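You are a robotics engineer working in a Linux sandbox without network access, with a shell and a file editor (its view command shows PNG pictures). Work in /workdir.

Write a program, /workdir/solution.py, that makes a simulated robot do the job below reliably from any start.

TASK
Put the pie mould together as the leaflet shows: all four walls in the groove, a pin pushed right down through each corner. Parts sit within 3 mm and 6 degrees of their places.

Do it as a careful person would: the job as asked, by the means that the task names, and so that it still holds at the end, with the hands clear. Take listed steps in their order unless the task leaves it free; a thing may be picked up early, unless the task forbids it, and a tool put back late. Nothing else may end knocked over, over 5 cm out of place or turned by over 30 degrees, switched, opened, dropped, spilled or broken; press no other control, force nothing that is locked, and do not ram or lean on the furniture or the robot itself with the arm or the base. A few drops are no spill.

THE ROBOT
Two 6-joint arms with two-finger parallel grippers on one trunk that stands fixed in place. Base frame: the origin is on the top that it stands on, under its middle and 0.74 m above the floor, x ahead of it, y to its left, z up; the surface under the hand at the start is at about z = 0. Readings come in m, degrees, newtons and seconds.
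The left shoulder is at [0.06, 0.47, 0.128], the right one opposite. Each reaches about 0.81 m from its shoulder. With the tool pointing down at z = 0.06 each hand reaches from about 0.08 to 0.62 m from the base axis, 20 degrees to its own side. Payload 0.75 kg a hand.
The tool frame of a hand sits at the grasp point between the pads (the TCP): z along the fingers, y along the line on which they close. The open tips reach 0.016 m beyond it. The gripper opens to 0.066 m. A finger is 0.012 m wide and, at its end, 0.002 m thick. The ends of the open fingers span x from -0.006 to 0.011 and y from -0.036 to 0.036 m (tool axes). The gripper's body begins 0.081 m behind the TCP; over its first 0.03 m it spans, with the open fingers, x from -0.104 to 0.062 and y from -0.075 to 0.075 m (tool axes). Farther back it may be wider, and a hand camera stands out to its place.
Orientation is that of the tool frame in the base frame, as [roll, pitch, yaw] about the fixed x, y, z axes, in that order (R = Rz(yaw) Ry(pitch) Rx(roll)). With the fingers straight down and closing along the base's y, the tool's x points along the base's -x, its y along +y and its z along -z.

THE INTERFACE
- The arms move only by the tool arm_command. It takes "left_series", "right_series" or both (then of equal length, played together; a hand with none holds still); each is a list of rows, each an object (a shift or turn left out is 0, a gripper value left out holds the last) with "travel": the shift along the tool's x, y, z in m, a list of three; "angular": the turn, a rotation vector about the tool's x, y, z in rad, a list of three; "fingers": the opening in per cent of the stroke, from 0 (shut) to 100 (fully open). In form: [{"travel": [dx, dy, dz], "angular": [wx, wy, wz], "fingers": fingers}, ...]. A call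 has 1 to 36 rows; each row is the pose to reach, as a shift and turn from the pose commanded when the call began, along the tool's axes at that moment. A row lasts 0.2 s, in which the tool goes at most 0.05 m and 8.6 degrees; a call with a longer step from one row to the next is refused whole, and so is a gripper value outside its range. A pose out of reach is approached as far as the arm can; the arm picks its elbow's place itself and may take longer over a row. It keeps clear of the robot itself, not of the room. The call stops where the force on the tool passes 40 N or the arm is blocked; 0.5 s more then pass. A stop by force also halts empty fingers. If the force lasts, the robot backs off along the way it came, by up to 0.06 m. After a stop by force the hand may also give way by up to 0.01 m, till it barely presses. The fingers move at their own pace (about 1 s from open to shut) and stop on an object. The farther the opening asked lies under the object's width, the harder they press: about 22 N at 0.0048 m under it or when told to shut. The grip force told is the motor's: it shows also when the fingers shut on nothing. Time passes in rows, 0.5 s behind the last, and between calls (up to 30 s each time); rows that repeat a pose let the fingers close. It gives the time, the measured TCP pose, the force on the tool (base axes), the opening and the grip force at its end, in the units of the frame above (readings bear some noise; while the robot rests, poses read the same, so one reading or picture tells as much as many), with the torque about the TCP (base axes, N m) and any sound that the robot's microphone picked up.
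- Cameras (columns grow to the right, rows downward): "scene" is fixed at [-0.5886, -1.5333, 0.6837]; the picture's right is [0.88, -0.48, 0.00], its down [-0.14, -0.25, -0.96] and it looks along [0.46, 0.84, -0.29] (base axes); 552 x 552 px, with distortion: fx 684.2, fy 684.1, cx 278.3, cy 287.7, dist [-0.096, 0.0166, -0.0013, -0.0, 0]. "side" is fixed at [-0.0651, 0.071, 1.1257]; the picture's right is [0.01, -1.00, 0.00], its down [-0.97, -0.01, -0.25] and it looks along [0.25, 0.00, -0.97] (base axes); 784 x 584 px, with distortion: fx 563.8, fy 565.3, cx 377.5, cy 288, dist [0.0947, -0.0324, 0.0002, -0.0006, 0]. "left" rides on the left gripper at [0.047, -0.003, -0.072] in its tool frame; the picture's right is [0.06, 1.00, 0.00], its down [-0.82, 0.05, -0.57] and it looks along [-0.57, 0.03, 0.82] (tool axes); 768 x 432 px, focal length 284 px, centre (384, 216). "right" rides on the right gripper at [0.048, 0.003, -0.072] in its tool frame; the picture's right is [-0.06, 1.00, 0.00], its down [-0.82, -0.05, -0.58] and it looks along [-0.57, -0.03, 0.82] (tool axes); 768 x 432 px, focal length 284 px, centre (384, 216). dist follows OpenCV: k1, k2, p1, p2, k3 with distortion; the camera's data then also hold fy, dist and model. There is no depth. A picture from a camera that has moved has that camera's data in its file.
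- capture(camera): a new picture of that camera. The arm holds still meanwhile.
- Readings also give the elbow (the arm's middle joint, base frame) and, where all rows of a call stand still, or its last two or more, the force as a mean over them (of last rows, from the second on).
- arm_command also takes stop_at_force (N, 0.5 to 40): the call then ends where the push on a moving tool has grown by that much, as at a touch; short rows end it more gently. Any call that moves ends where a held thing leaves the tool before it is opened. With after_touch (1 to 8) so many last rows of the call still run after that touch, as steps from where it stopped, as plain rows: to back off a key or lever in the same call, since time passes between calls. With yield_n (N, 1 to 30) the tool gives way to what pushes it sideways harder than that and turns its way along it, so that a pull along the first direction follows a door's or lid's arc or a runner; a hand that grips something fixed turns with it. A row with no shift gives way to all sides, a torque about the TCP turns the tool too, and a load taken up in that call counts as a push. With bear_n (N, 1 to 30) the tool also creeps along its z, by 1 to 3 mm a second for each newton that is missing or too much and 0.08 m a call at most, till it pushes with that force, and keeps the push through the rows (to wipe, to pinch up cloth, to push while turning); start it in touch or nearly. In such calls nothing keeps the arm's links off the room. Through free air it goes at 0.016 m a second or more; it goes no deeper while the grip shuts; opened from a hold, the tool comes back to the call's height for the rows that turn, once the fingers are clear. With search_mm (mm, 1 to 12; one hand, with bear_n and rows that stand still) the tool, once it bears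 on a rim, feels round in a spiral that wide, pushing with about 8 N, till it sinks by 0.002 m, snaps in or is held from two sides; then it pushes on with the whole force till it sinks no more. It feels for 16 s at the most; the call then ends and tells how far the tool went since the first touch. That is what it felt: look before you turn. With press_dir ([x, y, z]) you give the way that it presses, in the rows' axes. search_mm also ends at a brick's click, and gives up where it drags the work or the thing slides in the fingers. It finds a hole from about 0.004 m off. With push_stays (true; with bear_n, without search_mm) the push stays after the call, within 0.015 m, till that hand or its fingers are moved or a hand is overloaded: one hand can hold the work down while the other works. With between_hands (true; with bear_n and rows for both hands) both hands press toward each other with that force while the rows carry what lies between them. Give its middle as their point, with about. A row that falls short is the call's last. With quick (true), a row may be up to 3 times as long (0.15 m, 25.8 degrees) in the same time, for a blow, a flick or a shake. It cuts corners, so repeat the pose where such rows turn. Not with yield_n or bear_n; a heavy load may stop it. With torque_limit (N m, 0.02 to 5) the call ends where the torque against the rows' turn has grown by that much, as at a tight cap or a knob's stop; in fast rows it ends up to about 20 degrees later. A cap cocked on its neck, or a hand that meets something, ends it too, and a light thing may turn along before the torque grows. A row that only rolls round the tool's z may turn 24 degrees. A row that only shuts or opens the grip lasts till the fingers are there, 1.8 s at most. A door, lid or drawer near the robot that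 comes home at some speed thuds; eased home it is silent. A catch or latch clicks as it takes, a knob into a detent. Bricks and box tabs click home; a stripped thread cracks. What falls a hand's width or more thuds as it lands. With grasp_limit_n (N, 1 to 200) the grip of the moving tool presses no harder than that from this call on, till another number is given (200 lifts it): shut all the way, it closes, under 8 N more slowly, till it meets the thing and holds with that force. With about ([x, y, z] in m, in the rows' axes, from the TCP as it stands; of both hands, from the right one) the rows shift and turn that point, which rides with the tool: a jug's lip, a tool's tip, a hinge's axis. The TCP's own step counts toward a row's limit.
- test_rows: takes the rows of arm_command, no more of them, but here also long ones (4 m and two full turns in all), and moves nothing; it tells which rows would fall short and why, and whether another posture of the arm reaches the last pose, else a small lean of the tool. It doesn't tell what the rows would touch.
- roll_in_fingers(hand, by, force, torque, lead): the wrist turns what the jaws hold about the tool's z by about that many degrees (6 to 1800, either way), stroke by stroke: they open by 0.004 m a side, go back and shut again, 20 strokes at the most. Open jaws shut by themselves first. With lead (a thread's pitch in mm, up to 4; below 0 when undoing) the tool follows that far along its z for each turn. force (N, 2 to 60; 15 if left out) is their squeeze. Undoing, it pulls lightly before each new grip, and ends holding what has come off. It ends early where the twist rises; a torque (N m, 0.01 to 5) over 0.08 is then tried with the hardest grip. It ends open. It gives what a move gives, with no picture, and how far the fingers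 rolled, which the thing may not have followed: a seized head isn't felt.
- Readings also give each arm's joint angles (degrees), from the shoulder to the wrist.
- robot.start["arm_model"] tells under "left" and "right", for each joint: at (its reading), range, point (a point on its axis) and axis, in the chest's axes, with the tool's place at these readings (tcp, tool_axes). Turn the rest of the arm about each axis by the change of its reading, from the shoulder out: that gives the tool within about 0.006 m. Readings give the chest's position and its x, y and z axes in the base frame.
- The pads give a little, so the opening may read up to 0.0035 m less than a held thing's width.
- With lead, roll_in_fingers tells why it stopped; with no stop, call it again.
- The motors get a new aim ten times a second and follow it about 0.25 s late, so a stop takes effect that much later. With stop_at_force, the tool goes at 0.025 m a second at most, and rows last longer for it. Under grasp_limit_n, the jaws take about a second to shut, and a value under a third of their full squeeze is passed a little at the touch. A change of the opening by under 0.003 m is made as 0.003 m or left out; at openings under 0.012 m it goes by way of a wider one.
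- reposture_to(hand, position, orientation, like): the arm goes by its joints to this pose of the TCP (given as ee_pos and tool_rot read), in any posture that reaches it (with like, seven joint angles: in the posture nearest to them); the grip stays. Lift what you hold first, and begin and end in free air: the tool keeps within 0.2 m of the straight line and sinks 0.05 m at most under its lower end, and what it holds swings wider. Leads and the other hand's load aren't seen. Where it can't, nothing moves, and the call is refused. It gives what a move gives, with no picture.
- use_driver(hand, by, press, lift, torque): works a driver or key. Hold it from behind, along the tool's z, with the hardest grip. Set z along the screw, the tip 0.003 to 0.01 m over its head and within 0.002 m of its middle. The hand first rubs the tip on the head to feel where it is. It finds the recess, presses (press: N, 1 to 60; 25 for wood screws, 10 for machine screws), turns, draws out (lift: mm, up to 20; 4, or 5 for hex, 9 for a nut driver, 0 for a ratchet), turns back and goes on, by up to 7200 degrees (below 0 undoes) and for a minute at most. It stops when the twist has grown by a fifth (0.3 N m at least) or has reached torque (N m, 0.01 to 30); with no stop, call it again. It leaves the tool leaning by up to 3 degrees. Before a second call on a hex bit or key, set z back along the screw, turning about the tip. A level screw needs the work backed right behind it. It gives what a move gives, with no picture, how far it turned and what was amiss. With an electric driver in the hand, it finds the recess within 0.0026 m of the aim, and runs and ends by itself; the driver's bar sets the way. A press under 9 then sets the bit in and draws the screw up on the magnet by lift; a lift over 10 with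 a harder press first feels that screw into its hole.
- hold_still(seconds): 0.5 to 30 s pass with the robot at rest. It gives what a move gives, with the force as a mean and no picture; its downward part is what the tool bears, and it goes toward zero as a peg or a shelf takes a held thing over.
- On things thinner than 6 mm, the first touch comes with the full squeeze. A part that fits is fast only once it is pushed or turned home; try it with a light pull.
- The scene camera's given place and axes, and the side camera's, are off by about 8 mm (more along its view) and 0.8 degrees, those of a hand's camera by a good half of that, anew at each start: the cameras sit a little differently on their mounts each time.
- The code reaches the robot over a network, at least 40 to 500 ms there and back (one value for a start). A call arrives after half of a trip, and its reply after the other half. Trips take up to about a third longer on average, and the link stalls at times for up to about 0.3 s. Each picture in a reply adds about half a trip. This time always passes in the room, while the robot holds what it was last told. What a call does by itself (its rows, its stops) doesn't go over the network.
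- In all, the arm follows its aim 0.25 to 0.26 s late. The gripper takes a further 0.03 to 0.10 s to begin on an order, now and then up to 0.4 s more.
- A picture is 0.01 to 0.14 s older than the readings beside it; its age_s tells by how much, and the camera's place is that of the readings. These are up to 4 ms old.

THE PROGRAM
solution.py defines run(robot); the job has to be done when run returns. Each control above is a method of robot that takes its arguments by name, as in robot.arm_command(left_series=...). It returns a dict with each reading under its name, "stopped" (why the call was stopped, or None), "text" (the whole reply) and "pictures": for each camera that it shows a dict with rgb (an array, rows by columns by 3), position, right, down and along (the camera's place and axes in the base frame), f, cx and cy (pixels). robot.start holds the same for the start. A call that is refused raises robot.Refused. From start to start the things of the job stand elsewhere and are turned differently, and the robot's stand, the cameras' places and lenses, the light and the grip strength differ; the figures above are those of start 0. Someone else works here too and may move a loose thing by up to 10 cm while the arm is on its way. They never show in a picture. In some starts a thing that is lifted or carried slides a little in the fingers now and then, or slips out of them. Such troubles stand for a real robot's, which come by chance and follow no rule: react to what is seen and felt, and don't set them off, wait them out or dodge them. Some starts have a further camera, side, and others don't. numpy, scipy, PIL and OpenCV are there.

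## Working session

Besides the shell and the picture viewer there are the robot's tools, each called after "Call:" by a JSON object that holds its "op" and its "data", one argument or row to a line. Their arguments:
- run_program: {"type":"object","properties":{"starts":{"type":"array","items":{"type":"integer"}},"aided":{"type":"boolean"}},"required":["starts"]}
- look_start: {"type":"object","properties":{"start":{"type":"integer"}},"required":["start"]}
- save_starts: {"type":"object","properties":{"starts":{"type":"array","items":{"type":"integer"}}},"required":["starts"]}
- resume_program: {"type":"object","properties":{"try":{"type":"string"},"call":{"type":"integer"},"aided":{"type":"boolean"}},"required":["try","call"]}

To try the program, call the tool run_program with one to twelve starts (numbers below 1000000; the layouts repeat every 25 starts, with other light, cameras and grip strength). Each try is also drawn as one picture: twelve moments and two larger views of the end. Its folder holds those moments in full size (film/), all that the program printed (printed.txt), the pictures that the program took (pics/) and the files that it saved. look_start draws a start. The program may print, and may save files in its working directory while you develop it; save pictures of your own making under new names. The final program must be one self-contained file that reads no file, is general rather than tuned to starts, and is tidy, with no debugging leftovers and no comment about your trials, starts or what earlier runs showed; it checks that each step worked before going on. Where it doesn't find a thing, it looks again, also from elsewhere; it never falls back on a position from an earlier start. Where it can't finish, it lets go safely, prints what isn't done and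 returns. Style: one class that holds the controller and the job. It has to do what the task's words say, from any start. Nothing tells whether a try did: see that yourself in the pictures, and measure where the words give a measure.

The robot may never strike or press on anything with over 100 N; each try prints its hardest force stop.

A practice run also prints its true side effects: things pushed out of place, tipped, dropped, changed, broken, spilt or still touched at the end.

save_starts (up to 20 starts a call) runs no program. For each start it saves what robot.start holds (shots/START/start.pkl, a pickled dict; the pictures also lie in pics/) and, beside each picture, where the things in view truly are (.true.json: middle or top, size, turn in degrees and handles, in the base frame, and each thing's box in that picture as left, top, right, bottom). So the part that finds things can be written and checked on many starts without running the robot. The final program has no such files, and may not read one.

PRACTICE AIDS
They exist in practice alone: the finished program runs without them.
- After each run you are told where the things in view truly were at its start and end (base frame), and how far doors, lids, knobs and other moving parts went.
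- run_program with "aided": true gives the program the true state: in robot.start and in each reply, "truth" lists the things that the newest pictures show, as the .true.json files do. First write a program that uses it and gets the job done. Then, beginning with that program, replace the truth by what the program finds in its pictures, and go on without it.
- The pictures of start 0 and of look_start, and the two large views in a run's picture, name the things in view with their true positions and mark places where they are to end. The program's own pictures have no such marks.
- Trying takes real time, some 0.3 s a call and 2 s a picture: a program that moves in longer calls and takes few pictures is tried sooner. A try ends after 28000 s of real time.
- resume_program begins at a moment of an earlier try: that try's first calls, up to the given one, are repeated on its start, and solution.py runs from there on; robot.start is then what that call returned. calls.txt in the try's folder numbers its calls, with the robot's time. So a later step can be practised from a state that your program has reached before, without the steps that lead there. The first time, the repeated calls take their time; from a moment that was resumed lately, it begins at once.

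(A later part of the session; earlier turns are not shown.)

```bash
cd /workdir; cat src/a_geom.py src/b_shapes.py src/c_vision.py
```

```text
import itertools
import math
from types import SimpleNamespace

import cv2
import numpy as np
from scipy.spatial.transform import Rotation

MM = 0.001
DEG = math.pi / 180
X, Y, Z = np.eye(3)
inv = np.linalg.inv
norm = np.linalg.norm


# ---------------------------------------------------------------- rigid motions

def turn(vector):
    return cv2.Rodrigues(np.asarray(vector, float))[0]


def turn_vector(rotation):
    return Rotation.from_matrix(rotation).as_rotvec()


def frame(position=(0, 0, 0), rotation=np.eye(3)):
    pose = np.eye(4)
    pose[:3, :3], pose[:3, 3] = rotation, position
    return pose


def level(x, y, z=0.0, yaw=0.0):
    return frame((x, y, z), turn(Z * yaw))


def motion(six):
    return frame(six[:3], turn(six[3:]))


def six_of(pose):
    return np.r_[pose[:3, 3], turn_vector(pose[:3, :3])]


HALF_TURN = level(0, 0, 0, math.pi)


def nearer(pose):
    """A pose or its half turn about its own z, whichever is turned less."""
    return max((pose, pose @ HALF_TURN), key=np.trace)


def carry(pose, points):
    return np.asarray(points) @ pose[:3, :3].T + pose[:3, 3]


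def yaw_of(pose):
    return math.atan2(pose[1, 0], pose[0, 0])


def wrap(angle, period=2 * math.pi):
    return (angle + period / 2) % period - period / 2


def spread(shift, angle):
    """Standard deviations of a motion, from millimetres and degrees."""
    return np.r_[np.broadcast_to(shift, 3) * MM, np.broadcast_to(angle, 3) * DEG]


# ---------------------------------------------------------------- the parts, in millimetres

CORNER_X, CORNER_Y = 92.0, 37.0
GROOVE_FLOOR, BASE_TOP = 4.0, 14.0
WALL_HEIGHT, KNUCKLE_JOINT, KNUCKLE_RADIUS, MOUTH_RADIUS = 80.0, 45.0, 5.5, 4.25
RACK_TOP, RACK_SLOT = 12.0, 30.0
BLOCK_TOP, BLOCK_FLOOR, BLOCK_HOLES = 36.0, 6.0, (-67.5, -22.5, 22.5, 67.5)
PIN_POINT, PIN_SHAFT, PIN_EYE, EYE_RADIUS = 5.5, 78.0, 92.0, 12.0

# What an edge looks like from its inner side: less red than the table, lighter, darker, yellower, or just different.
SOLID, LIGHT, DARK, BRASS, ANY = range(5)
CHANNELS = np.array([(-0.6, 1.3, 0, 0), (0, 0.5, 0.5, 0), (-0.5, -0.3, -0.2, 0), (0.3, 0.6, -1.2, 0.5)], np.float32)


def edge(start, end, inward, kind, weight=1.0, step=3.0):
    """Samples of a straight edge, as rows of point, tangent, inward direction, kind and weight."""
    start, end = np.array(start, float), np.array(end, float)
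    count = max(1, round(norm(end - start) / step))
    points = start + np.outer((np.arange(count) + 0.5) / count, end - start)
    rest = np.r_[(end - start) / norm(end - start), inward, kind, weight]
    return np.c_[points * MM, np.tile(rest, (count, 1))]


def circle(centre, radius, kind, weight=1.0, count=14):
    angle = np.arange(count) * 2 * math.pi / count
    out = np.c_[np.cos(angle), np.sin(angle), 0 * angle]
    return np.c_[(centre + radius * out) * MM, np.cross(Z, out), -out, np.tile((kind, weight), (count, 1))]


def oblong(half_x, half_y, z, kind, weight=1.0, gap=0.0, centre=(0, 0), step=3.0):
    """The four edges of a level rectangle, stopping short of the corners by gap."""
    mid = np.r_[centre, z]
    return np.vstack([edge(mid + s * a * u - (b - gap) * v, mid + s * a * u + (b - gap) * v, -s * u, kind, weight, step)
                      for a, b, u, v in ((half_x, half_y, X, Y), (half_y, half_x, Y, X)) for s in (1, -1)])


def shape(bounds, edges=(), boxes=(), blocks=(), rods=(), eye=False, lean=frame()):
    """A box round it all; fixed edges; boxes that hide things; blocks, rods and a pin's eye, which show their outline."""
    boxes = np.array([*boxes, *blocks], float).reshape(-1, 2, 3) * MM
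    return SimpleNamespace(edges=np.vstack([np.zeros((0, 11)), *edges]), blocks=blocks, rods=rods, eye=eye, boxes=boxes,
                           bounds=bounds and np.array(bounds) * MM, lean=lean)


def base_shape():
    x, y, z = CORNER_X, CORNER_Y, BASE_TOP
    edges = [oblong(106, 51, GROOVE_FLOOR, SOLID), oblong(x - 3.9, y - 3.9, z, ANY, 0.6, 6),
             oblong(x + 8.2, y + 8.2, z, ANY, 0.3, 14, step=4)]
    for sx in (1, -1):
        for sy in (1, -1):
            edges.append(circle((sx * x, sy * y, z), MOUTH_RADIUS, DARK))
    return shape(((-106, -51, 0), (106, 51, z)), edges, [((-x - 8, -y - 8, 0), (x + 8, y + 8, z - 0.3))])


def wall_shape(half, low, high):
    """A wall standing on the middle of its lower edge, with a knuckle from low to high at each end."""
    end, top = half - 6.5, WALL_HEIGHT
    edges, rods, boxes = [], [], [((-end, -1.3, 0.3), (end, 1.3, top - 0.3))]
    for s in (1, -1):
        edges += [edge((-end, s * 1.5, top), (end - 3, s * 1.5, top), -s * Y, ANY, step=6),
                  edge((3 - end, s * 1.5, top), (end, s * 1.5, top), -s * Y, LIGHT, step=6),
                  circle((s * half, 0, high), KNUCKLE_RADIUS, ANY, 0.8),
                  circle((s * half, 0, high), MOUTH_RADIUS, DARK, 1.2)]
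        if high < top:
            edges.append(edge((s * end, -1.5, top), (s * end, 1.5, top), -s * X, ANY, 4.0, 1.5))
        bare = (high + 3, top) if high < top else (11, low - 3)
        edges.append(edge((s * end, 0, bare[0]), (s * end, 0, bare[1]), -s * X, ANY, 0.15))
        rods.append((s * half, low, high, KNUCKLE_RADIUS, ANY, 0.3))
        boxes.append(((s * half - 4.2, -4.2, low), (s * half + 4.2, 4.2, high - 0.3)))
    edges.append(edge((2 - end, 0, 0), (end - 2, 0, 0), Z, ANY, 0.3))
    return shape(((-half - 5, -4, 0), (half + 5, 4, top)), edges, boxes, rods=rods)


def rack_shape(half, rail):
    rails = [((-rail, y + a, RACK_TOP), (rail, y + b, 28.5)) for y in (RACK_SLOT, -RACK_SLOT) for a, b in ((-9, -2), (2, 9))]
    return shape(((-half, -60, 0), (half, 60, 28.5)), boxes=rails, blocks=[((-half, -60, 0), (half, 60, RACK_TOP))])


def block_shape():
    holes = [oblong(3.2, 3.2, BLOCK_TOP, DARK, 1.5, 0.6, (x, 0), 2.5) for x in BLOCK_HOLES]
    body = ((-90, -30, 0), (90, 30, BLOCK_TOP))
    return shape(body, holes, blocks=[body])


def pin_shape():
    """A pin standing on its point, its eye in the x-z plane."""
    boxes = [((-1.3, -1.3, 8), (1.3, 1.3, PIN_SHAFT)), ((-3.7, -3.7, PIN_SHAFT + 0.3), (3.7, 3.7, PIN_SHAFT + 2.5)),
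             ((-11, -1.2, PIN_EYE - 4), (-9, 1.2, PIN_EYE + 4)), ((9, -1.2, PIN_EYE - 4), (11, 1.2, PIN_EYE + 4))]
    return shape(((-12, -4, 0), (12, 4, PIN_EYE + EYE_RADIUS)), [circle((0, 0, PIN_SHAFT + 1.5), 5.0, BRASS, 0.6, 12)], boxes,
                 rods=[(0, PIN_POINT, PIN_SHAFT, 1.75, BRASS, 1.0)], eye=True)


def leaflet_shape():
    """The leaning board of the leaflet, over the middle of its footprint."""
    lean, rim = frame((0, -0.008, 0.133), turn(X * 62 * DEG)), oblong(210, 148.5, 0, LIGHT, step=6)
    rim[:, :9] = np.c_[carry(lean, rim[:, :3]), rim[:, 3:6] @ lean[:3, :3].T, rim[:, 6:9] @ lean[:3, :3].T]
    return shape(((-210, -148.5, -4), (210, 148.5, 0)), [rim], lean=lean)


def finger_shape():
    """The outline of the fully open fingers as the hand's own camera sees it, in the tool frame."""
    lines = (((7.4, 33.05, 14.7), (-0.6, 33.05, 14.8), Y, 2.5, 1.0), ((-2.9, 33.5, 10.2), (-19.7, 38.05, -37.5), Y, 1.0, 2.5),
             ((9.0, 36.0, 12.6), (16.35, 50.5, -22.7), -X, 1.0, 2.0))
    return shape(None, [edge(np.multiply(a, side), np.multiply(b, side), inward * side, DARK, weight, step)
                  for a, b, inward, weight, step in lines for side in ((1, 1, 1), (1, -1, 1))])


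SHAPES = {'fingers': finger_shape(), 'base': base_shape(), 'narrow rack': rack_shape(43, 28.3), 'wide rack': rack_shape(95, 80),
          'pin block': block_shape(), 'short wall': wall_shape(CORNER_Y, 10.5, KNUCKLE_JOINT),
          'long wall': wall_shape(CORNER_X, KNUCKLE_JOINT + 0.5, WALL_HEIGHT), 'pin': pin_shape(),
          'leaflet': leaflet_shape(),
          'mouth': shape(None, [circle(0 * Z, KNUCKLE_RADIUS, ANY, 0.7, 24), circle(0 * Z, MOUTH_RADIUS, DARK, 1.2, 24)])}


def cap(centre, way, eye, weight):
    """The half circle in which a brass rod that runs that way is seen to end."""
    side = np.cross(way, eye - centre)
    ahead = np.cross(eye - centre, side)
    angle = np.radians([-60, -30, 0, 30, 60])[:, None]
    out = np.cos(angle) * ahead / norm(ahead) + np.sin(angle) * side / norm(side)
    tangent = np.cross(out, eye - centre) / norm(eye - centre)
    return np.c_[(centre + 2 * out) * MM, tangent, -out, np.tile((BRASS, weight), (5, 1))]


def outline(model, eye):
    """All edge samples of a shape for a camera at eye, given in the shape's frame."""
    rows, eye = [model.edges], eye / MM
    for corners in np.array(model.blocks, float).reshape(-1, 2, 3):
        facing = np.array([eye < corners[0], eye > corners[1]])
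        for axis in range(3):
            a, b = (axis + 1) % 3, (axis + 2) % 3
            for i in (0, 1):
                for j in (0, 1):
                    if facing[i, a] != facing[j, b]:
                        ends = corners.copy()
                        ends[:, a], ends[:, b] = corners[i, a], corners[j, b]
                        rows.append(edge(*ends, corners.mean(0) - ends.mean(0), SOLID))
    for x, low, high, radius, kind, weight in model.rods:
        toward = (eye - x * X) * (1, 1, 0)
        side = np.cross(Z, toward) / max(norm(toward), 1e-6)
        for s in (1, -1):
            foot = x * X + s * radius * side
            rows.append(edge(foot + low * Z, foot + high * Z, -s * side, kind, weight))
    if model.eye:
        angle = np.radians(np.arange(-55, 236, 12))
        out = np.c_[np.cos(angle), 0 * angle, np.sin(angle)]
        core, tangent = PIN_EYE * Z + (EYE_RADIUS - 2) * out, np.cross(Y, out)
        side = np.cross(tangent, eye - core)
        side /= norm(side, axis=1)[:, None]
        for s in (1, -1):
            rows.append(np.c_[(core + 2 * s * side) * MM, tangent, -s * side, np.tile((BRASS, 0.7), (len(core), 1))])
        rows.append(cap(PIN_POINT * Z, -Z, eye, 3.0))
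        span = eye[[0, 2]] - (0, PIN_EYE)
        if abs(eye[1]) < 0.2 * norm(span):
            angle = math.atan2(span[1], span[0]) + math.copysign(math.acos(min(1, (EYE_RADIUS - 2) / norm(span))), span[0])
            out = np.array([math.cos(angle), 0, math.sin(angle)])
            rows.append(cap(PIN_EYE * Z + (EYE_RADIUS - 2) * out, out, eye, 3.0))
    return np.vstack(rows)


# ---------------------------------------------------------------- fitting shapes to pictures

EDGE_TRUST = 1.5


def make_view(picture):
    """A picture made ready for measuring: undistorted, with a plane for yellowness, the dark arms and fingers masked."""
    rgb, f = np.ascontiguousarray(picture['rgb'][..., :3], np.uint8), picture['f']
    focal, centre = np.array([f, picture.get('fy', f)]), np.array([picture['cx'], picture['cy']]) - 0.5
    if picture.get('dist') is not None:
        matrix = np.array([[focal[0], 0, centre[0]], [0, focal[1], centre[1]], [0, 0, 1]])
        rgb = cv2.undistort(rgb, matrix, np.array(picture['dist'], float))
    image = cv2.GaussianBlur(rgb.astype(np.float32), (0, 0), 0.6)
    peak = image.max(2)
    dark = (peak < 0.33 * np.percentile(peak, 80)).astype(np.uint8)
    _, patch, sizes, _ = cv2.connectedComponentsWithStats(cv2.morphologyEx(dark, cv2.MORPH_OPEN, np.ones((13, 13), np.uint8)))
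    bulk = ((sizes[patch, cv2.CC_STAT_AREA] > 2500) & (patch > 0)).astype(np.uint8)
    dark &= cv2.dilate(bulk, np.ones((21, 21), np.uint8))
    image = np.dstack([image, 70 * np.log((image[..., 1] + 14) / (image[..., 2] + 14))])
    dark &= 1 - cv2.dilate((image[..., 3] > 95).astype(np.uint8), np.ones((11, 11), np.uint8))
    axes = Rotation.from_matrix(np.array([picture['right'], picture['down'], picture['along']], float).T).as_matrix()
    return SimpleNamespace(image=image, focal=focal, centre=centre, pose=frame(picture['position'], axes), maps=None,
                           blocked=cv2.dilate(dark, np.ones((5, 5), np.uint8)))


def pixels(view, points):
    return points[..., :2] / np.maximum(points[..., 2:], 1e-3) * view.focal + view.centre


def rays(view, uv):
    uv = np.asarray(uv, float)
    return np.concatenate([(uv - view.centre) / view.focal, np.ones(uv.shape[:-1] + (1,))], -1)


def sample(image, uv):
    uv = uv.astype(np.float32)
    return cv2.remap(image, uv[..., 0], uv[..., 1], cv2.INTER_LINEAR, borderMode=cv2.BORDER_REPLICATE)


def in_sight(view, uv, margin=3):
    height, width = view.blocked.shape
    inside = ((uv > margin) & (uv < (width - 1 - margin, height - 1 - margin))).all(-1)
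    at = np.clip(np.rint(uv), 0, (width - 1, height - 1)).astype(int)
    return inside & (view.blocked[at[..., 1], at[..., 0]] == 0)


def hidden(points, scene):
    """Which points (camera frame) lie behind a box of the scene, a list of (name, pose in the camera frame)."""
    result = np.zeros(len(points), bool)
    for name, pose in scene:
        boxes, back = SHAPES[name].boxes, inv(pose)
        way = points @ back[:3, :3].T + 1e-12
        reach = (boxes[None] - back[:3, 3]) / way[:, None, None]
        enter, leave = reach.min(2).max(2), reach.max(2).min(2)
        result |= ((enter < leave) & (leave > 0) & (enter < 1 - 0.7 * MM / norm(points, axis=1)[:, None])).any(1)
    return result


def samples_of(view, pose, members, others):
    """The unhidden edge samples of members, a list of (name, pose within pose), and how they move with pose."""
    placed = [(name, pose @ within) for name, within in members]
    rows = []
    for name, at in placed:
        row = outline(SHAPES[name], inv(at)[:3, 3])
        rows.append(np.c_[carry(at, row[:, :3]), row[:, 3:6] @ at[:3, :3].T, row[:, 6:9] @ at[:3, :3].T, row[:, 9:]])
    rows = np.vstack(rows)
    rows = rows[(rows[:, 2] > 0.02) & (np.abs(pixels(view, rows[:, :3]) - view.centre) < view.centre + 40).all(1)]
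    rows = rows[~hidden(rows[:, :3], placed + others)]
    points = rows[:, :3]
    lens = (np.eye(3)[:2] - (points[:, :2] / points[:, 2:])[..., None] * Z) * view.focal[:, None] / points[:, 2:, None]
    along, inward = np.einsum('nkc,nc->nk', lens, rows[:, 3:6]), np.einsum('nkc,nc->nk', lens, rows[:, 6:9])
    length = norm(along, axis=1) + 1e-9
    normal = along[:, ::-1] * (1, -1) / length[:, None]
    normal *= np.where((normal * inward).sum(1) < 0, -1, 1)[:, None]
    shift = lens @ pose[:3, :3]
    return SimpleNamespace(uv=pixels(view, points), normal=normal, kind=rows[:, 9].astype(int),
                           weight=rows[:, 10] * np.clip(length * MM, 0.1, 1.0),
                           slope=np.concatenate([shift, np.cross(carry(inv(pose), points)[:, None], shift)], 2))


def contrast(step, kind):
    """How much a colour step across an edge (samples, places, planes) looks like that kind of edge."""
    signed = np.einsum('npc,nc->np', step, CHANNELS[np.minimum(kind, BRASS)])
    return np.where((kind == ANY)[:, None], norm(step[..., :3], axis=2) * 0.6, signed)


def find_edges(view, found, reach):
    """For each sample the offset along its normal to the likeliest edge, and that edge's clearness from 0 to 1."""
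    if not len(found.uv):
        return np.zeros(0), np.zeros(0)
    places = np.arange(-reach - 1.5, reach + 1.51, 0.5)
    line = found.uv[:, None] + places[None, :, None] * found.normal[:, None]
    along = found.normal[:, None, ::-1] * (1, -1)
    profile = (sample(view.image, line - along) + sample(view.image, line) + sample(view.image, line + along)) / 3
    response, places = contrast(profile[:, 2:] - profile[:, :-2], found.kind), places[1:-1]
    before, middle, after = response[:, :-2], response[:, 1:-1], response[:, 2:]
    clear = np.where((middle >= before) & (middle > after) & in_sight(view, line[:, 2:-2]),
                     np.clip((middle - 2) / (np.abs(middle) + 6), 0, 1), 0)
    best = (clear * np.exp(-(places[1:-1] / reach) ** 2)).argmax(1)
    a, b, c = (values[np.arange(len(best)), best] for values in (before, middle, after))
    offset = places[1:-1][best] + 0.5 * np.clip(0.5 * (a - c) / np.minimum(a - 2 * b + c, -1e-6), -0.5, 0.5)
    return offset, clear[np.arange(len(best)), best]


def edge_maps(view):
    """Half-size maps of how near each kind of edge lies, for 12 directions and three degrees of blur."""
    if view.maps is None:
        free = (1 - view.blocked).astype(np.float32)
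        slopes = [[cv2.Sobel(view.image @ channel, -1, dx, 1 - dx, scale=1 / 8) * free for dx in (1, 0)]
                  for channel in CHANNELS]
        maps = np.array([[cv2.dilate(gx * math.cos(a) + gy * math.sin(a), np.ones((2, 2), np.uint8), anchor=(0, 0))[::2, ::2]
                          for a in np.arange(12) * math.pi / 6] for gx, gy in slopes])
        maps = np.clip((maps - 2) / (np.abs(maps) + 8), 0, 1)
        either = maps[:BRASS].max(0)
        maps = np.array([*maps, np.maximum(either, np.roll(either, 6, 0))])
        maps = (maps * 255).astype(np.uint8).reshape(60, *maps.shape[2:])
        view.maps = [np.array([np.maximum(cv2.blur(cv2.dilate(m, np.ones((size, size), np.uint8)), (size, size)),
                                          view.blocked[::2, ::2] * 70) for m in maps]) for size in (5, 3, 1)]
    return view.maps


def rough_guesses(view, found, root, count):
    """The best few distinct motions, in units of the prior, from a random search over it."""
    random = np.random.default_rng(0)
    pick = random.random(len(found.uv)) * len(found.uv) < 260
    slope, weight = found.slope[pick] @ root, found.weight[pick]
    flat = slope.reshape(-1, 6)
    layer = found.kind[pick] * 12 + np.rint(np.arctan2(*found.normal[pick].T[::-1]) * 6 / math.pi).astype(int) % 12
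    power, modes = np.linalg.eigh(flat.T @ flat / len(flat))
    swarm = random.normal(size=(5000, 6))
    swarm[0] = 0
    for blur, jitter in ((0, 4.0), (0, 2.5), (1, 1.5), (1, 1.0), (2, 0.0)):
        maps = edge_maps(view)[blur]
        limit = np.array(maps.shape[:0:-1]) - 1
        at = np.clip(np.rint((found.uv[pick] + np.tensordot(swarm, slope, (1, 2))) / 2 - 0.25), 0, limit).astype(np.int32)
        inside = ((at > 0) & (at < limit)).all(2)
        score = np.where(inside, maps[layer, at[..., 1], at[..., 0]], 70) @ weight / 255 - 0.7 * (swarm ** 2).sum(1)
        swarm = swarm[np.argsort(-score)[:80]]
        if jitter:
            step = np.minimum(jitter / np.sqrt(np.maximum(power, 1e-9)), 0.5)
            swarm = np.r_[swarm, np.repeat(swarm, 20, 0) + (random.normal(size=(1600, 6)) * step) @ modes.T * 0.7]
    chosen = []
    for guess in swarm:
        if len(chosen) < count and all(np.sqrt(np.mean((flat @ (guess - other)) ** 2)) > 1.5 for other in chosen):
            chosen.append(guess)
    return chosen


def polish(view, pose, members, others, root, x, reaches):
    """Robust least squares on the distances between sampled and seen edges."""
    for reach in reaches:
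        found = samples_of(view, pose @ motion(root @ x), members, others)
        offset, clear = find_edges(view, found, reach)
        rows, step = np.einsum('nkp,nk->np', found.slope, found.normal) @ root, 0 * x
        for _ in range(6):
            trust = clear * found.weight / (1 + ((offset - rows @ step) / (0.3 * reach)) ** 2) * EDGE_TRUST / reach
            firmness = rows.T @ (rows * trust[:, None]) + np.eye(6)
            step = np.linalg.solve(firmness, rows.T @ (trust * offset) - x)
        x = x + step
    visible = found.weight * in_sight(view, found.uv)
    seen = visible.sum()
    match = (visible * clear * np.exp(-((offset - rows @ step) / 1.1) ** 2)).sum() / max(seen, 1e-6)
    return SimpleNamespace(x=x, pose=pose @ motion(root @ x), cover=root @ inv(firmness) @ root.T, seen=seen, match=match,
                           score=(match - 0.25) * seen - 1.5 * x @ x)


def fit(view, pose, members, others, cover):
    """Where a rigid group lies that is expected at pose (camera frame), give or take a motion of covariance cover."""
    root = np.linalg.cholesky(cover + 1e-12 * np.eye(6))
    found = samples_of(view, pose, members, others)
    starts = [np.zeros(6)] + (rough_guesses(view, found, root, 3) if len(found.uv) else [])
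    best = max((polish(view, pose, members, others, root, x, (4, 3, 2)) for x in starts), key=lambda result: result.score)
    return polish(view, pose, members, others, root, best.x, (2, 1.5, 1.5))


def pin_swing(view, pose):
    """The turn about its eye that takes a pin's point to where the shaft is seen to end; None if that is unclear.

    The shaft mirrors its surroundings, so it is told only by differing from the plain ground on both its sides."""
    def swing(angle):
        return frame(PIN_EYE * MM * Z) @ frame(rotation=turn(Y * angle)) @ frame(-PIN_EYE * MM * Z)

    point, collar = pixels(view, carry(pose, np.outer((PIN_POINT, PIN_SHAFT), Z) * MM))
    along, steps = (point - collar) / norm(point - collar), np.arange(-28.0, 37.0)
    strip = sample(view.image, point + steps[:, None, None] * along + np.arange(-6, 7)[:, None] * along[::-1] * (1, -1))
    strip = cv2.blur(np.dstack([42 * np.log(strip[..., :3].mean(2) + 14), strip[..., 3]]), (1, 3))
    sides = np.array([strip[:, :2].mean(1), strip[:, -2:].mean(1)])[:, :, None]
    ridge = norm(strip[:, 4:9] - np.clip(strip[:, 4:9], sides.min(0), sides.max(0)), axis=2).mean(1)
    evidence = np.log(np.clip(ridge / 3.5, 1 / math.e, math.e)).cumsum()
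    end = evidence.argmax()
    if evidence[end] - evidence[np.clip((end - 8, end + 8), 0, len(steps) - 1)].max() < 3.5:
        return None
    rate = (pixels(view, carry(pose @ swing(DEG), PIN_POINT * MM * Z)) - point) @ along / DEG
    return swing((steps[end] - 4.5) / rate)


def threaded(view, mouth):
    """Whether brass crosses the rim of a mouth on the hand's side only: a pin that stands in front of it crosses both."""
    rim = pixels(view, carry(mouth, circle(0 * Z, (KNUCKLE_RADIUS + MOUTH_RADIUS) / 2, ANY, count=48)[:, :3]))
    yellow = sample(view.image, rim[None])[0, :, 3]
    yellow = np.min([np.roll(yellow, step) for step in (-1, 0, 1)], 0) - np.median(yellow)
    upper = rim[:, 1] < rim[:, 1].mean()
    return yellow[upper].max() < min(19, yellow[~upper].max() - 6)


# ---------------------------------------------------------------- searching the table

def colour_map(view, wooden):
    """From -1 to 1: how much each pixel looks like wood (or else like steel or paper) rather than the red table."""
    logs = np.log(cv2.blur(view.image, (3, 3))[..., :3] + 8)
    thing = np.clip((logs[..., 1] - logs[..., 0] + 0.5) / 0.12, -1, 1)
    warmth = logs[..., 0] - logs[..., 2]
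    hue = np.clip((warmth - 0.3 if wooden else 0.44 - warmth) / 0.12, -1, 1)
    return np.minimum(thing, 0.45 + 0.55 * hue) * (1 - view.blocked)


def likely_places(view, camera, model, cells, yaws, count):
    """The level poses, best first with their scores, at which a shape's colour fills its outline and ends there."""
    (_, _, low), (half_x, half_y, high) = SHAPES[model].bounds
    z = max((low + high) / 2, high - 0.02)
    inside = np.array([(a * (half_x - 0.01), b * (half_y - 0.01), z) for a in np.linspace(-1, 1, 7) for b in (-1, -0.33, 0.33, 1)])
    ring = oblong(half_x / MM + 16, half_y / MM + 16, z / MM, 0, step=(half_x + half_y) / MM / 7)[:, :3]
    points = carry(SHAPES[model].lean, np.vstack([inside, ring]))
    weights = np.r_[np.full(len(inside), 0.55 / len(inside)), np.full(len(ring), -0.45 / len(ring))]
    colours, back = colour_map(view, model not in ('base', 'leaflet')), inv(camera)
    centres, scores = carry(back, cells).astype(np.float32), []
    for yaw in yaws:
        uv = pixels(view, centres[:, None] + (points @ (back[:3, :3] @ turn(Z * yaw)).T).astype(np.float32)).astype(np.float32)
        scores.append(cv2.remap(colours, uv[..., 0], uv[..., 1], cv2.INTER_NEAREST) @ weights)
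    scores, places = np.array(scores), []
    for _ in range(count):
        i, j = np.unravel_index(scores.argmax(), scores.shape)
        places.append((level(*cells[j], yaws[i]), scores[i, j]))
        scores[np.ix_(np.abs(wrap(yaws - yaws[i], math.pi)) < 25 * DEG, norm(cells - cells[j], axis=1) < 0.03)] = -1
    return places
```

```bash
cd /workdir; cat src/d_arm.py src/e_core.py
```

```text
# ---------------------------------------------------------------- the arms

SHOULDERS = {'left': np.array([0.06, 0.47, 0.128]), 'right': np.array([0.06, -0.47, 0.128])}
UPPER_ARM, FOREARM, HAND_LENGTH = np.array([0.06, 0, 0.3]), 0.3, 0.1997
JOINT_LIMITS = np.radians([(-175, -104, 2, -175, -105, -175), (175, 70, 178, 175, 126, 175)])


def links(hand, q):
    """The frames of the elbow, the wrist and the tool for six joint angles."""
    upper = turn(Z * q[0]) @ turn(Y * q[1])
    elbow = frame(SHOULDERS[hand] + upper @ UPPER_ARM, upper @ turn(Y * q[2]))
    wrist = elbow @ frame(Z * FOREARM, turn(Z * q[3]) @ turn(Y * q[4]))
    return elbow, wrist, wrist @ level(0, 0, HAND_LENGTH, q[5])


def forward(hand, q):
    return links(hand, q)[2]


def backward(hand, pose):
    """The joint angles for a tool pose, elbow up and wrist bent down; the nearest stretch if it is out of reach."""
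    wrist = pose[:3, 3] - HAND_LENGTH * pose[:3, 2] - SHOULDERS[hand]
    span, upper, crook = norm(wrist), norm(UPPER_ARM), math.atan2(UPPER_ARM[0], UPPER_ARM[2])
    bend = math.acos(np.clip((span ** 2 - upper ** 2 - FOREARM ** 2) / (2 * upper * FOREARM), -1, 1))
    lean = math.atan2(norm(wrist[:2]), wrist[2]) - math.atan2(FOREARM * math.sin(bend), upper + FOREARM * math.cos(bend))
    waist = math.atan2(wrist[1], wrist[0])
    rest = (turn(Z * waist) @ turn(Y * (lean + bend))).T @ pose[:3, :3]
    return np.array([waist, lean - crook, bend + crook, math.atan2(rest[1, 2], rest[0, 2]),
                     math.acos(np.clip(rest[2, 2], -1, 1)), math.atan2(rest[2, 1], -rest[2, 0])])


def friction_band(hand, q):
    """How far each joint's aim may differ from its angle before it moves; the shoulder's grows with the reach."""
    reach = norm((forward(hand, q)[:3, 3] - SHOULDERS[hand])[:2])
    return np.radians([0.25, 0.05 + 1.25 * reach, 0.45, 0.08, 0.06, 0.2])


def eased(steps):
    """Shares of a way in about that many even steps, with a gentle end."""
    sizes = np.r_[np.ones(int(steps) + 1), 0.6, 0.25]
    return np.cumsum(sizes) / sizes.sum()


def rows_between(hand, start, end):
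    """Joint angles from start (left out) to end, in the fewest steps that each fit into one row of a call."""
    for count in itertools.count(2):
        steps = np.linspace(start, start + wrap(end - start), count)
        poses = np.array([forward(hand, q) for q in steps])
        motions = np.array([six_of(pose) for pose in inv(poses[:-1]) @ poses[1:]])
        if norm(motions[:, :3], axis=1).max() < 0.042 and norm(motions[:, 3:], axis=1).max() < 7.2 * DEG:
            return steps[1:]


def plan_error(pose, goal, point):
    """How a pose differs from a goal as seen from above: the shift of a point of it, and 50 mm for each radian."""
    return np.r_[(carry(pose, point) - carry(goal, point))[:2], 0.05 * turn_vector(pose[:3, :3] @ goal[:3, :3].T)[2]]


def pointing_down(position, yaw=0.0, tilt=0.0):
    """A tool pose with the camera behind the fingers, which face yaw and are tilted forward."""
    return frame(position, turn(Z * yaw) @ turn(-Y * tilt) @ np.diag([-1.0, 1.0, -1.0]))


def hand_balls(opening):
    """Balls (centre and radius, tool frame) that hold the gripper and a margin round it."""
    half = opening / MM / 2
    sided = np.array([(3, half + 1, 10, 10), (0, half + 8, -15, 20), (0, half + 10, -45, 30), (2, 39, -91, 47)])
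    middle = [(-85, 0, -118, 39), (40, 0, -88, 32), (0, 0, -150, 65), (0, 0, -210, 66)]
    return np.vstack([sided, sided * (1, -1, 1, 1), middle]) * MM


def crowding(poses, balls, obstacles):
    """For each pose, a cost for how deep its balls reach into obstacles, each a pose, a box and a rounding."""
    centres = np.einsum('...ij,mj->...mi', poses[..., :3, :3], balls[:, :3]) + poses[..., None, :3, 3]
    cost = np.zeros(poses.shape[:-2])
    for pose, (low, high), rounding in obstacles:
        local = carry(inv(pose), centres)
        depth = balls[:, 3] + rounding - norm(local - np.clip(local, low, high), axis=-1)
        cost += (np.maximum(depth.max(-1), 0) / (10 * MM)) ** 2
    return cost


def strain(hand, poses):
    """For each tool pose, a cost that passes 1 near full stretch, the waist or the roll's end, or with the elbow far out."""
    wrist = poses[..., :3, 3] - HAND_LENGTH * poses[..., :3, 2] - SHOULDERS[hand]
    span, radius = norm(wrist, axis=-1), norm(wrist[..., :2], axis=-1)
    facing = -poses[..., :2, 0] / norm(poses[..., :2, 0], axis=-1, keepdims=True)
    roll = np.arccos(np.clip((facing * wrist[..., :2]).sum(-1) / radius, -1, 1))
    opening = np.arccos(np.clip((span ** 2 + UPPER_ARM @ UPPER_ARM - FOREARM ** 2) / (2 * span * norm(UPPER_ARM)), -1, 1))
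    lean = np.arctan2(radius, wrist[..., 2]) - opening - math.atan2(UPPER_ARM[0], UPPER_ARM[2])
    elbow = np.abs(SHOULDERS[hand][1] + UPPER_ARM[2] * np.sin(lean) * wrist[..., 1] / radius)
    excess = np.array([(span - 0.55) / 0.025, (0.13 - radius) / 0.03, (roll - 135 * DEG) / (15 * DEG), (elbow - 0.62) / 0.02])
    return (np.maximum(excess, 0) ** 2).sum(0) + 0.03 * roll


ROBOT_PARTS = [(frame(), (-0.1 * Z, 0.04 * Z), 0.054), (frame((0.011, 0, 0.06), turn(-20 * DEG * Y)), (0 * Z, 0.7 * Z), 0.028),
               *[(frame(shoulder * (1, 1, 0)), (0 * Z, 0.14 * Z), 0.05) for shoulder in SHOULDERS.values()]]


# ---------------------------------------------------------------- the controller and the job

HANDS = ('left', 'right')
OTHER = {'left': 'right', 'right': 'left'}
STATIONS = ('base', 'wide rack', 'pin block', 'narrow rack')
STROKE, HELD_WIDTH = 0.066, (0.0012, 0.006)
JOINT_ERROR = np.radians([1.5, 1.5, 2, 2.5, 2.5, 2.5])
POSTURE_ERROR = spread(1.3, 0.7)
STATION_ERROR = spread((25, 25, 0.1), (0.05, 0.05, 5))
NUDGE = spread((2, 2, 0), (0, 0, 1.2))
SLIDE = spread((1.8, 0.2, 6), (0.3, 4, 0.3))
PERCH = spread((2, 0, 0.5), (0, 0.3, 0))
FREE_LEAN = spread((1.2, 0.3, 0.15), (3.5, 0.15, 0.2))
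STIR, TIPPED = 2.8 * MM, 2.6 * DEG
GROOVE_DEPTH, MOUTH_HEIGHT = (BASE_TOP - GROOVE_FLOOR) * MM, (GROOVE_FLOOR + WALL_HEIGHT - BLOCK_FLOOR) * MM

# Where each kind of part is kept and where it belongs (a wall's y points out of the mould), and how it is handled.
KINDS = {
    'short wall': SimpleNamespace(
        store='narrow rack', slots=[level(0, s * RACK_SLOT * MM, RACK_TOP * MM) for s in (1, -1)],
        seats=[level(s * CORNER_X * MM, 0, GROOVE_FLOOR * MM, -s * math.pi / 2) for s in (1, -1)],
        play=spread((1.5, 0.5, 0.2), (1.5, 0.2, 1)), half=0.0305, grasp=(0, 0, 0.058), clear=0.05, opening=0.034, rim=0.0165, hover=0.05),
    'long wall': SimpleNamespace(
        store='wide rack', slots=[level(0, s * RACK_SLOT * MM, RACK_TOP * MM) for s in (1, -1)],
        seats=[level(0, s * CORNER_Y * MM, GROOVE_FLOOR * MM, (1 - s) * math.pi / 2) for s in (1, -1)],
        play=spread((1.5, 0.5, 0.2), (1.5, 0.2, 0.5)), half=0.0855, grasp=(-0.05, 0, 0.058), clear=0.05, opening=0.034, rim=0.0165, hover=0.092),
    'pin': SimpleNamespace(
        store='pin block', slots=[level(x * MM, 0, BLOCK_FLOOR * MM) for x in BLOCK_HOLES],
        seats=[level(a * CORNER_X * MM, b * CORNER_Y * MM, BLOCK_FLOOR * MM) for a, b in ((1, 1), (-1, -1), (1, -1), (-1, 1))],
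        play=spread((1, 1, 0.2), (2, 2, 5)), grasp=(-0.0045, 0, 0.099), clear=0.035, opening=0.025, rim=0.03, hover=0.092)}
PATIENCE, NOWHERE = 16, frame(-Z)
TILTS = np.radians([0, 10, 20])

SIDES = {'left': 1, 'right': -1}
RESTS = {hand: pointing_down((0.28, side * 0.47, 0.3)) for hand, side in SIDES.items()}
LOOKOUTS = [(hand, pointing_down((x, side * y, z), -side * yaw * DEG))
            for x, y, z, yaw in ((0.15, 0.33, 0.34, 80), (0.26, 0.48, 0.3, 100), (0.17, 0.17, 0.32, 75), (0.24, 0.28, 0.33, 25),
                                 (0.13, 0.3, 0.3, 125))
            for hand, side in SIDES.items()]


class MouldJob:
    """Keeps one joint estimate of the arms' errors and of all things' poses, and builds the mould with it."""

    def __init__(self, robot):
        self.robot = robot
        self.things, self.mean, self.cover = {}, np.zeros(0), np.zeros((0, 0))
        self.arms, self.hands, self.seated, self.mislaid = {}, {}, {}, set()
        self.backdrops = itertools.cycle(((0.45, 0.7), (0.6, 1.0), (0.35, 0.9), (0.7, 0.6)))
        for hand in HANDS:
            arm = self.arms[hand] = SimpleNamespace(load=None, opening=STROKE)
            self.read(hand, robot.start)
            arm.aim, arm.leads = arm.q, np.outer((-1, 1), friction_band(hand, arm.q))
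            self.attach(hand + ' joints', None, frame(), JOINT_ERROR)
            self.attach(hand, hand + ' joints', frame(), POSTURE_ERROR)
            self.attach(hand + ' fingers', hand, frame(), np.zeros(6))

    # ------------------------------------------------------------ the estimate

    def attach(self, name, parent, within, sigma, model=None, pivot=None):
        """Say that a thing lies at a pose within its parent, give or take a motion about the pivot."""
        if name not in self.things:
            self.things[name] = SimpleNamespace(at=np.arange(6) + len(self.mean), model=model)
            self.mean, self.cover = np.pad(self.mean, (0, 6)), np.pad(self.cover, (0, 6))
        thing = self.things[name]
        thing.parent, thing.before = parent, within if pivot is None else pivot
        thing.after = inv(thing.before) @ within
        self.mean[thing.at] = self.cover[thing.at] = self.cover[:, thing.at] = 0
        self.doubt(name, sigma)

    def doubt(self, name, sigma):
        at = self.things[name].at
        self.cover[at, at] += sigma ** 2

    def pose(self, name, state=None):
        if name is None:
            return frame()
        state, thing = self.mean if state is None else state, self.things[name]
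        if name.endswith(' joints'):
            hand = name.split()[0]
            return forward(hand, self.arms[hand].q + state[thing.at])
        return self.pose(thing.parent, state) @ thing.before @ motion(state[thing.at]) @ thing.after

    def between(self, origin, name, state=None):
        return inv(self.pose(origin, state)) @ self.pose(name, state)

    def lineage(self, name):
        return [] if name is None else [name] + self.lineage(self.things[name].parent)

    def sensitivity(self, origin, name):
        """How the pose of a thing, seen from another, changes with the state."""
        back, slope = inv(self.between(origin, name)), np.zeros((6, len(self.mean)))
        for link in set(self.lineage(origin)) ^ set(self.lineage(name)):
            for index in self.things[link].at:
                state = self.mean.copy()
                state[index] += 1e-4
                slope[:, index] = six_of(back @ self.between(origin, name, state)) / 1e-4
        return slope

    def observe(self, view, name, group=(), least=0.33, mishaps=()):
        """Fit a thing, with a group of things that go with it, to a view; take the result in if it matches well.

        A mishap is a motion of the thing with a doubt about it, which is taken in if it explains the view clearly better."""
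        pose, slope, at = self.between(view.camera, name), self.sensitivity(view.camera, name), self.things[name].at
        members = [(self.things[member].model, self.between(name, member)) for member in (name, *group)]
        others = [(thing.model, self.between(view.camera, other)) for other, thing in self.things.items()
                  if thing.model and other != name and other not in group]
        expected = slope @ self.cover @ slope.T + np.diag(spread(0.1, 0.04) ** 2)
        result = fit(view, pose, members, others, expected)
        for shift, sigma in mishaps:
            rival = fit(view, pose @ shift, members, others, expected + (slope[:, at] * sigma ** 2) @ slope[:, at].T)
            if rival.score > result.score + 3.5 and rival.match >= least:
                self.things[name].after = self.things[name].after @ shift
                self.doubt(name, sigma)
                return self.observe(view, name, group, least)
        result.good = result.match >= least and result.seen >= 8
        if result.good:
            gain = self.cover @ slope.T @ inv(expected)
            for _ in range(3):
                self.mean += gain @ six_of(inv(self.between(view.camera, name)) @ result.pose)
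            self.cover -= gain @ (expected - result.cover) @ gain.T
        return result

    # ------------------------------------------------------------ the cameras

    def look(self, camera):
        view = make_view(self.robot.capture(camera=camera)['pictures'][camera])
        view.camera = camera + ' camera'
        if view.camera not in self.things:
            if camera in HANDS:
                mount = inv(forward(camera, self.arms[camera].q)) @ view.pose
                self.attach(view.camera, camera, mount, spread((4, 4, 9), 0.5))
            else:
                self.attach(view.camera, None, view.pose, spread((6, 6, 12), 0.8))
        return view

    def calibrate(self, hand):
        """Find how the camera sits on the hand from the outline of the open fingers, against one background or another."""
        for lookout in [RESTS[hand]] + [pose for whose, pose in LOOKOUTS if whose == hand]:
            self.park(OTHER[hand])
            self.travel(hand, lookout, STROKE)
            view = self.look(hand)
            view.blocked[:] = 0
            self.things[hand + ' fingers'].model = 'fingers'
            if self.observe(view, hand + ' fingers', least=0.5).good:
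                return
        raise RuntimeError(f'the {hand} camera does not show the fingers')

    # ------------------------------------------------------------ moving

    def read(self, hand, reply):
        arm = self.arms[hand]
        rotation = Rotation.from_euler('xyz', reply[hand + '_tool_rot'], degrees=True).as_matrix()
        arm.q = backward(hand, frame(reply[hand + '_ee_pos'], rotation))
        arm.width, arm.force = reply[hand + '_width'], np.array(reply[hand + '_force'])

    def command(self, hand, aims, opening=None):
        """Send rows of joint aims, and let the hand's own error fade with the way that it went."""
        arm, rows = self.arms[hand], []
        back, before = inv(forward(hand, arm.aim)), arm.q
        arm.opening = arm.opening if opening is None else opening
        for aim in aims:
            step = six_of(back @ forward(hand, aim)).tolist()
            rows.append({'travel': step[:3], 'angular': step[3:], 'fingers': min(100.0, 100 * arm.opening / STROKE)})
        reply = self.robot.arm_command(**{hand + '_series': rows})
        self.read(hand, reply)
        halted = reply['stopped'] or 'out of reach' in reply['text']
        arm.aim = arm.q + arm.leads.mean(0) if halted else aims[-1]
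        kept, at = math.exp(-norm(arm.q - before) / 0.8), self.things[hand].at
        self.mean[at] *= kept
        self.cover[at] *= kept
        self.cover[:, at] *= kept
        self.doubt(hand, POSTURE_ERROR * math.sqrt(1 - kept ** 2) + spread(0.05, 0.03))
        if arm.load and arm.width < HELD_WIDTH[0]:
            raise RuntimeError(f'{arm.load} has slipped out of the fingers')
        if reply['stopped']:
            raise RuntimeError(f'the {hand} arm was stopped: {reply["stopped"]}')
        return not halted

    def joints_for(self, hand, pose):
        """The joint readings at which the tool truly has a pose."""
        own = motion(self.mean[self.things[hand].at])
        return backward(hand, pose @ inv(own)) - self.mean[self.things[hand + ' joints'].at]

    def follow(self, hand, path, opening=None, free=True):
        """Go through joint readings, leading each joint by its friction. In free air, learn the leads from the miss."""
        arm, aims, joints = self.arms[hand], [self.arms[hand].aim], np.arange(6)
        anchor, lead, way = arm.q, arm.aim - arm.q, np.zeros(6, int)
        widening = friction_band(hand, path[-1]) - friction_band(hand, arm.q)
        arm.leads = arm.leads + np.outer((-1, 1), widening)
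        moved, far = np.zeros(6, bool), np.abs(path[-1] - arm.q) > 1.5 * DEG
        for q in path:
            going = np.abs(q - anchor) > 0.06 * DEG
            way, anchor, moved = np.where(going, q > anchor, way), np.where(going, q, anchor), moved | going
            lead = np.where(going, arm.leads[way, joints], lead)
            aims.extend(rows_between(hand, aims[-1], q + lead))
        calls = np.array_split(aims[1:], math.ceil((len(aims) - 1) / 36))
        if not all(self.command(hand, rows, opening) for rows in calls):
            return False
        if free and np.abs(arm.q - path[-1]).max() > 3 * DEG:
            arm.aim = arm.q + arm.leads.mean(0)
        elif free:
            band = friction_band(hand, arm.q)
            arm.leads[way, joints] = np.where(moved, arm.aim - arm.q, arm.leads[way, joints])
            middle = arm.leads[way, joints] - (2 * way - 1) * band
            arm.leads = np.where(far, middle + np.outer((-1, 1), band), arm.leads)
            drift = arm.leads.mean(0) - np.clip(arm.leads.mean(0), -2 * DEG, 2 * DEG)
            arm.aim, arm.leads = arm.aim - drift, arm.leads - drift
        return True

    def line(self, hand, goal, pace=0.02):
        """Joint readings along a straight line of the tool, at most pace apart."""
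        start = self.pose(hand)
        shift, swing = goal[:3, 3] - start[:3, 3], turn_vector(goal[:3, :3] @ start[:3, :3].T)
        return [self.joints_for(hand, frame(start[:3, 3] + share * shift, turn(share * swing) @ start[:3, :3]))
                for share in eased(max(norm(shift) / pace, norm(swing) / (6 * DEG)))]

    def miss(self, hand, goal, reach=0.0):
        """How far the tool is from a goal: the shift of a point reach beyond it, and 100 mm for each radian."""
        error = inv(goal) @ self.pose(hand)
        return norm(carry(error, Z * reach) - Z * reach) + 0.05 * norm(turn_vector(error[:3, :3]))

    def settle(self, hand, goal, within=1.0 * MM, reach=0.0, pace=0.02, opening=None):
        """Go straight to a pose in free air, and correct till the readings put the tool there."""
        for _ in range(5):
            if not self.follow(hand, self.line(hand, goal, pace), opening):
                return False
            if self.miss(hand, goal, reach) < within:
                return True
        return False

    def wrist_steps(self, hand, point):
        """The wrist's joint steps (columns) that shift a point of the tool frame along x and y, and turn the tool about z."""
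        q, now = self.arms[hand].q, self.pose(hand)
        moved = [now @ inv(forward(hand, q)) @ forward(hand, q + step) for step in np.eye(6)[3:] * 1e-4]
        return np.vstack([np.zeros((3, 3)), inv(np.array([plan_error(pose, now, point) for pose in moved]).T / 1e-4)])

    def dipped(self, hand, point, height):
        """The joint readings and the tool's pose once the shoulder alone has brought a point of the tool frame to a height."""
        q, now = self.arms[hand].q, self.pose(hand)
        place = carry(now, point)
        lowered = q + np.eye(6)[1] * (place[2] - height) / norm((place - SHOULDERS[hand])[:2])
        return lowered, now @ inv(forward(hand, q)) @ forward(hand, lowered)

    def trim(self, hand, goal, point, dip=False):
        """Bring a point of the tool frame over its place at a goal, or where a dip takes it there, by the wrist alone."""
        for tolerance in np.linspace(0.45, 1.6, 14) * MM:
            error = plan_error(self.dipped(hand, point, carry(goal, point)[2])[1] if dip else self.pose(hand), goal, point)
            if norm(error) < tolerance:
                break
            change = self.wrist_steps(hand, point) @ -error
            if np.abs(change).max() > 8 * DEG:
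                raise RuntimeError(f'the {hand} hand does not reach its place')
            self.follow(hand, [self.arms[hand].q + share * change for share in eased(0)])

    def grip(self, hand, opening, rows=4):
        self.command(hand, [self.arms[hand].aim] * rows, opening)
```

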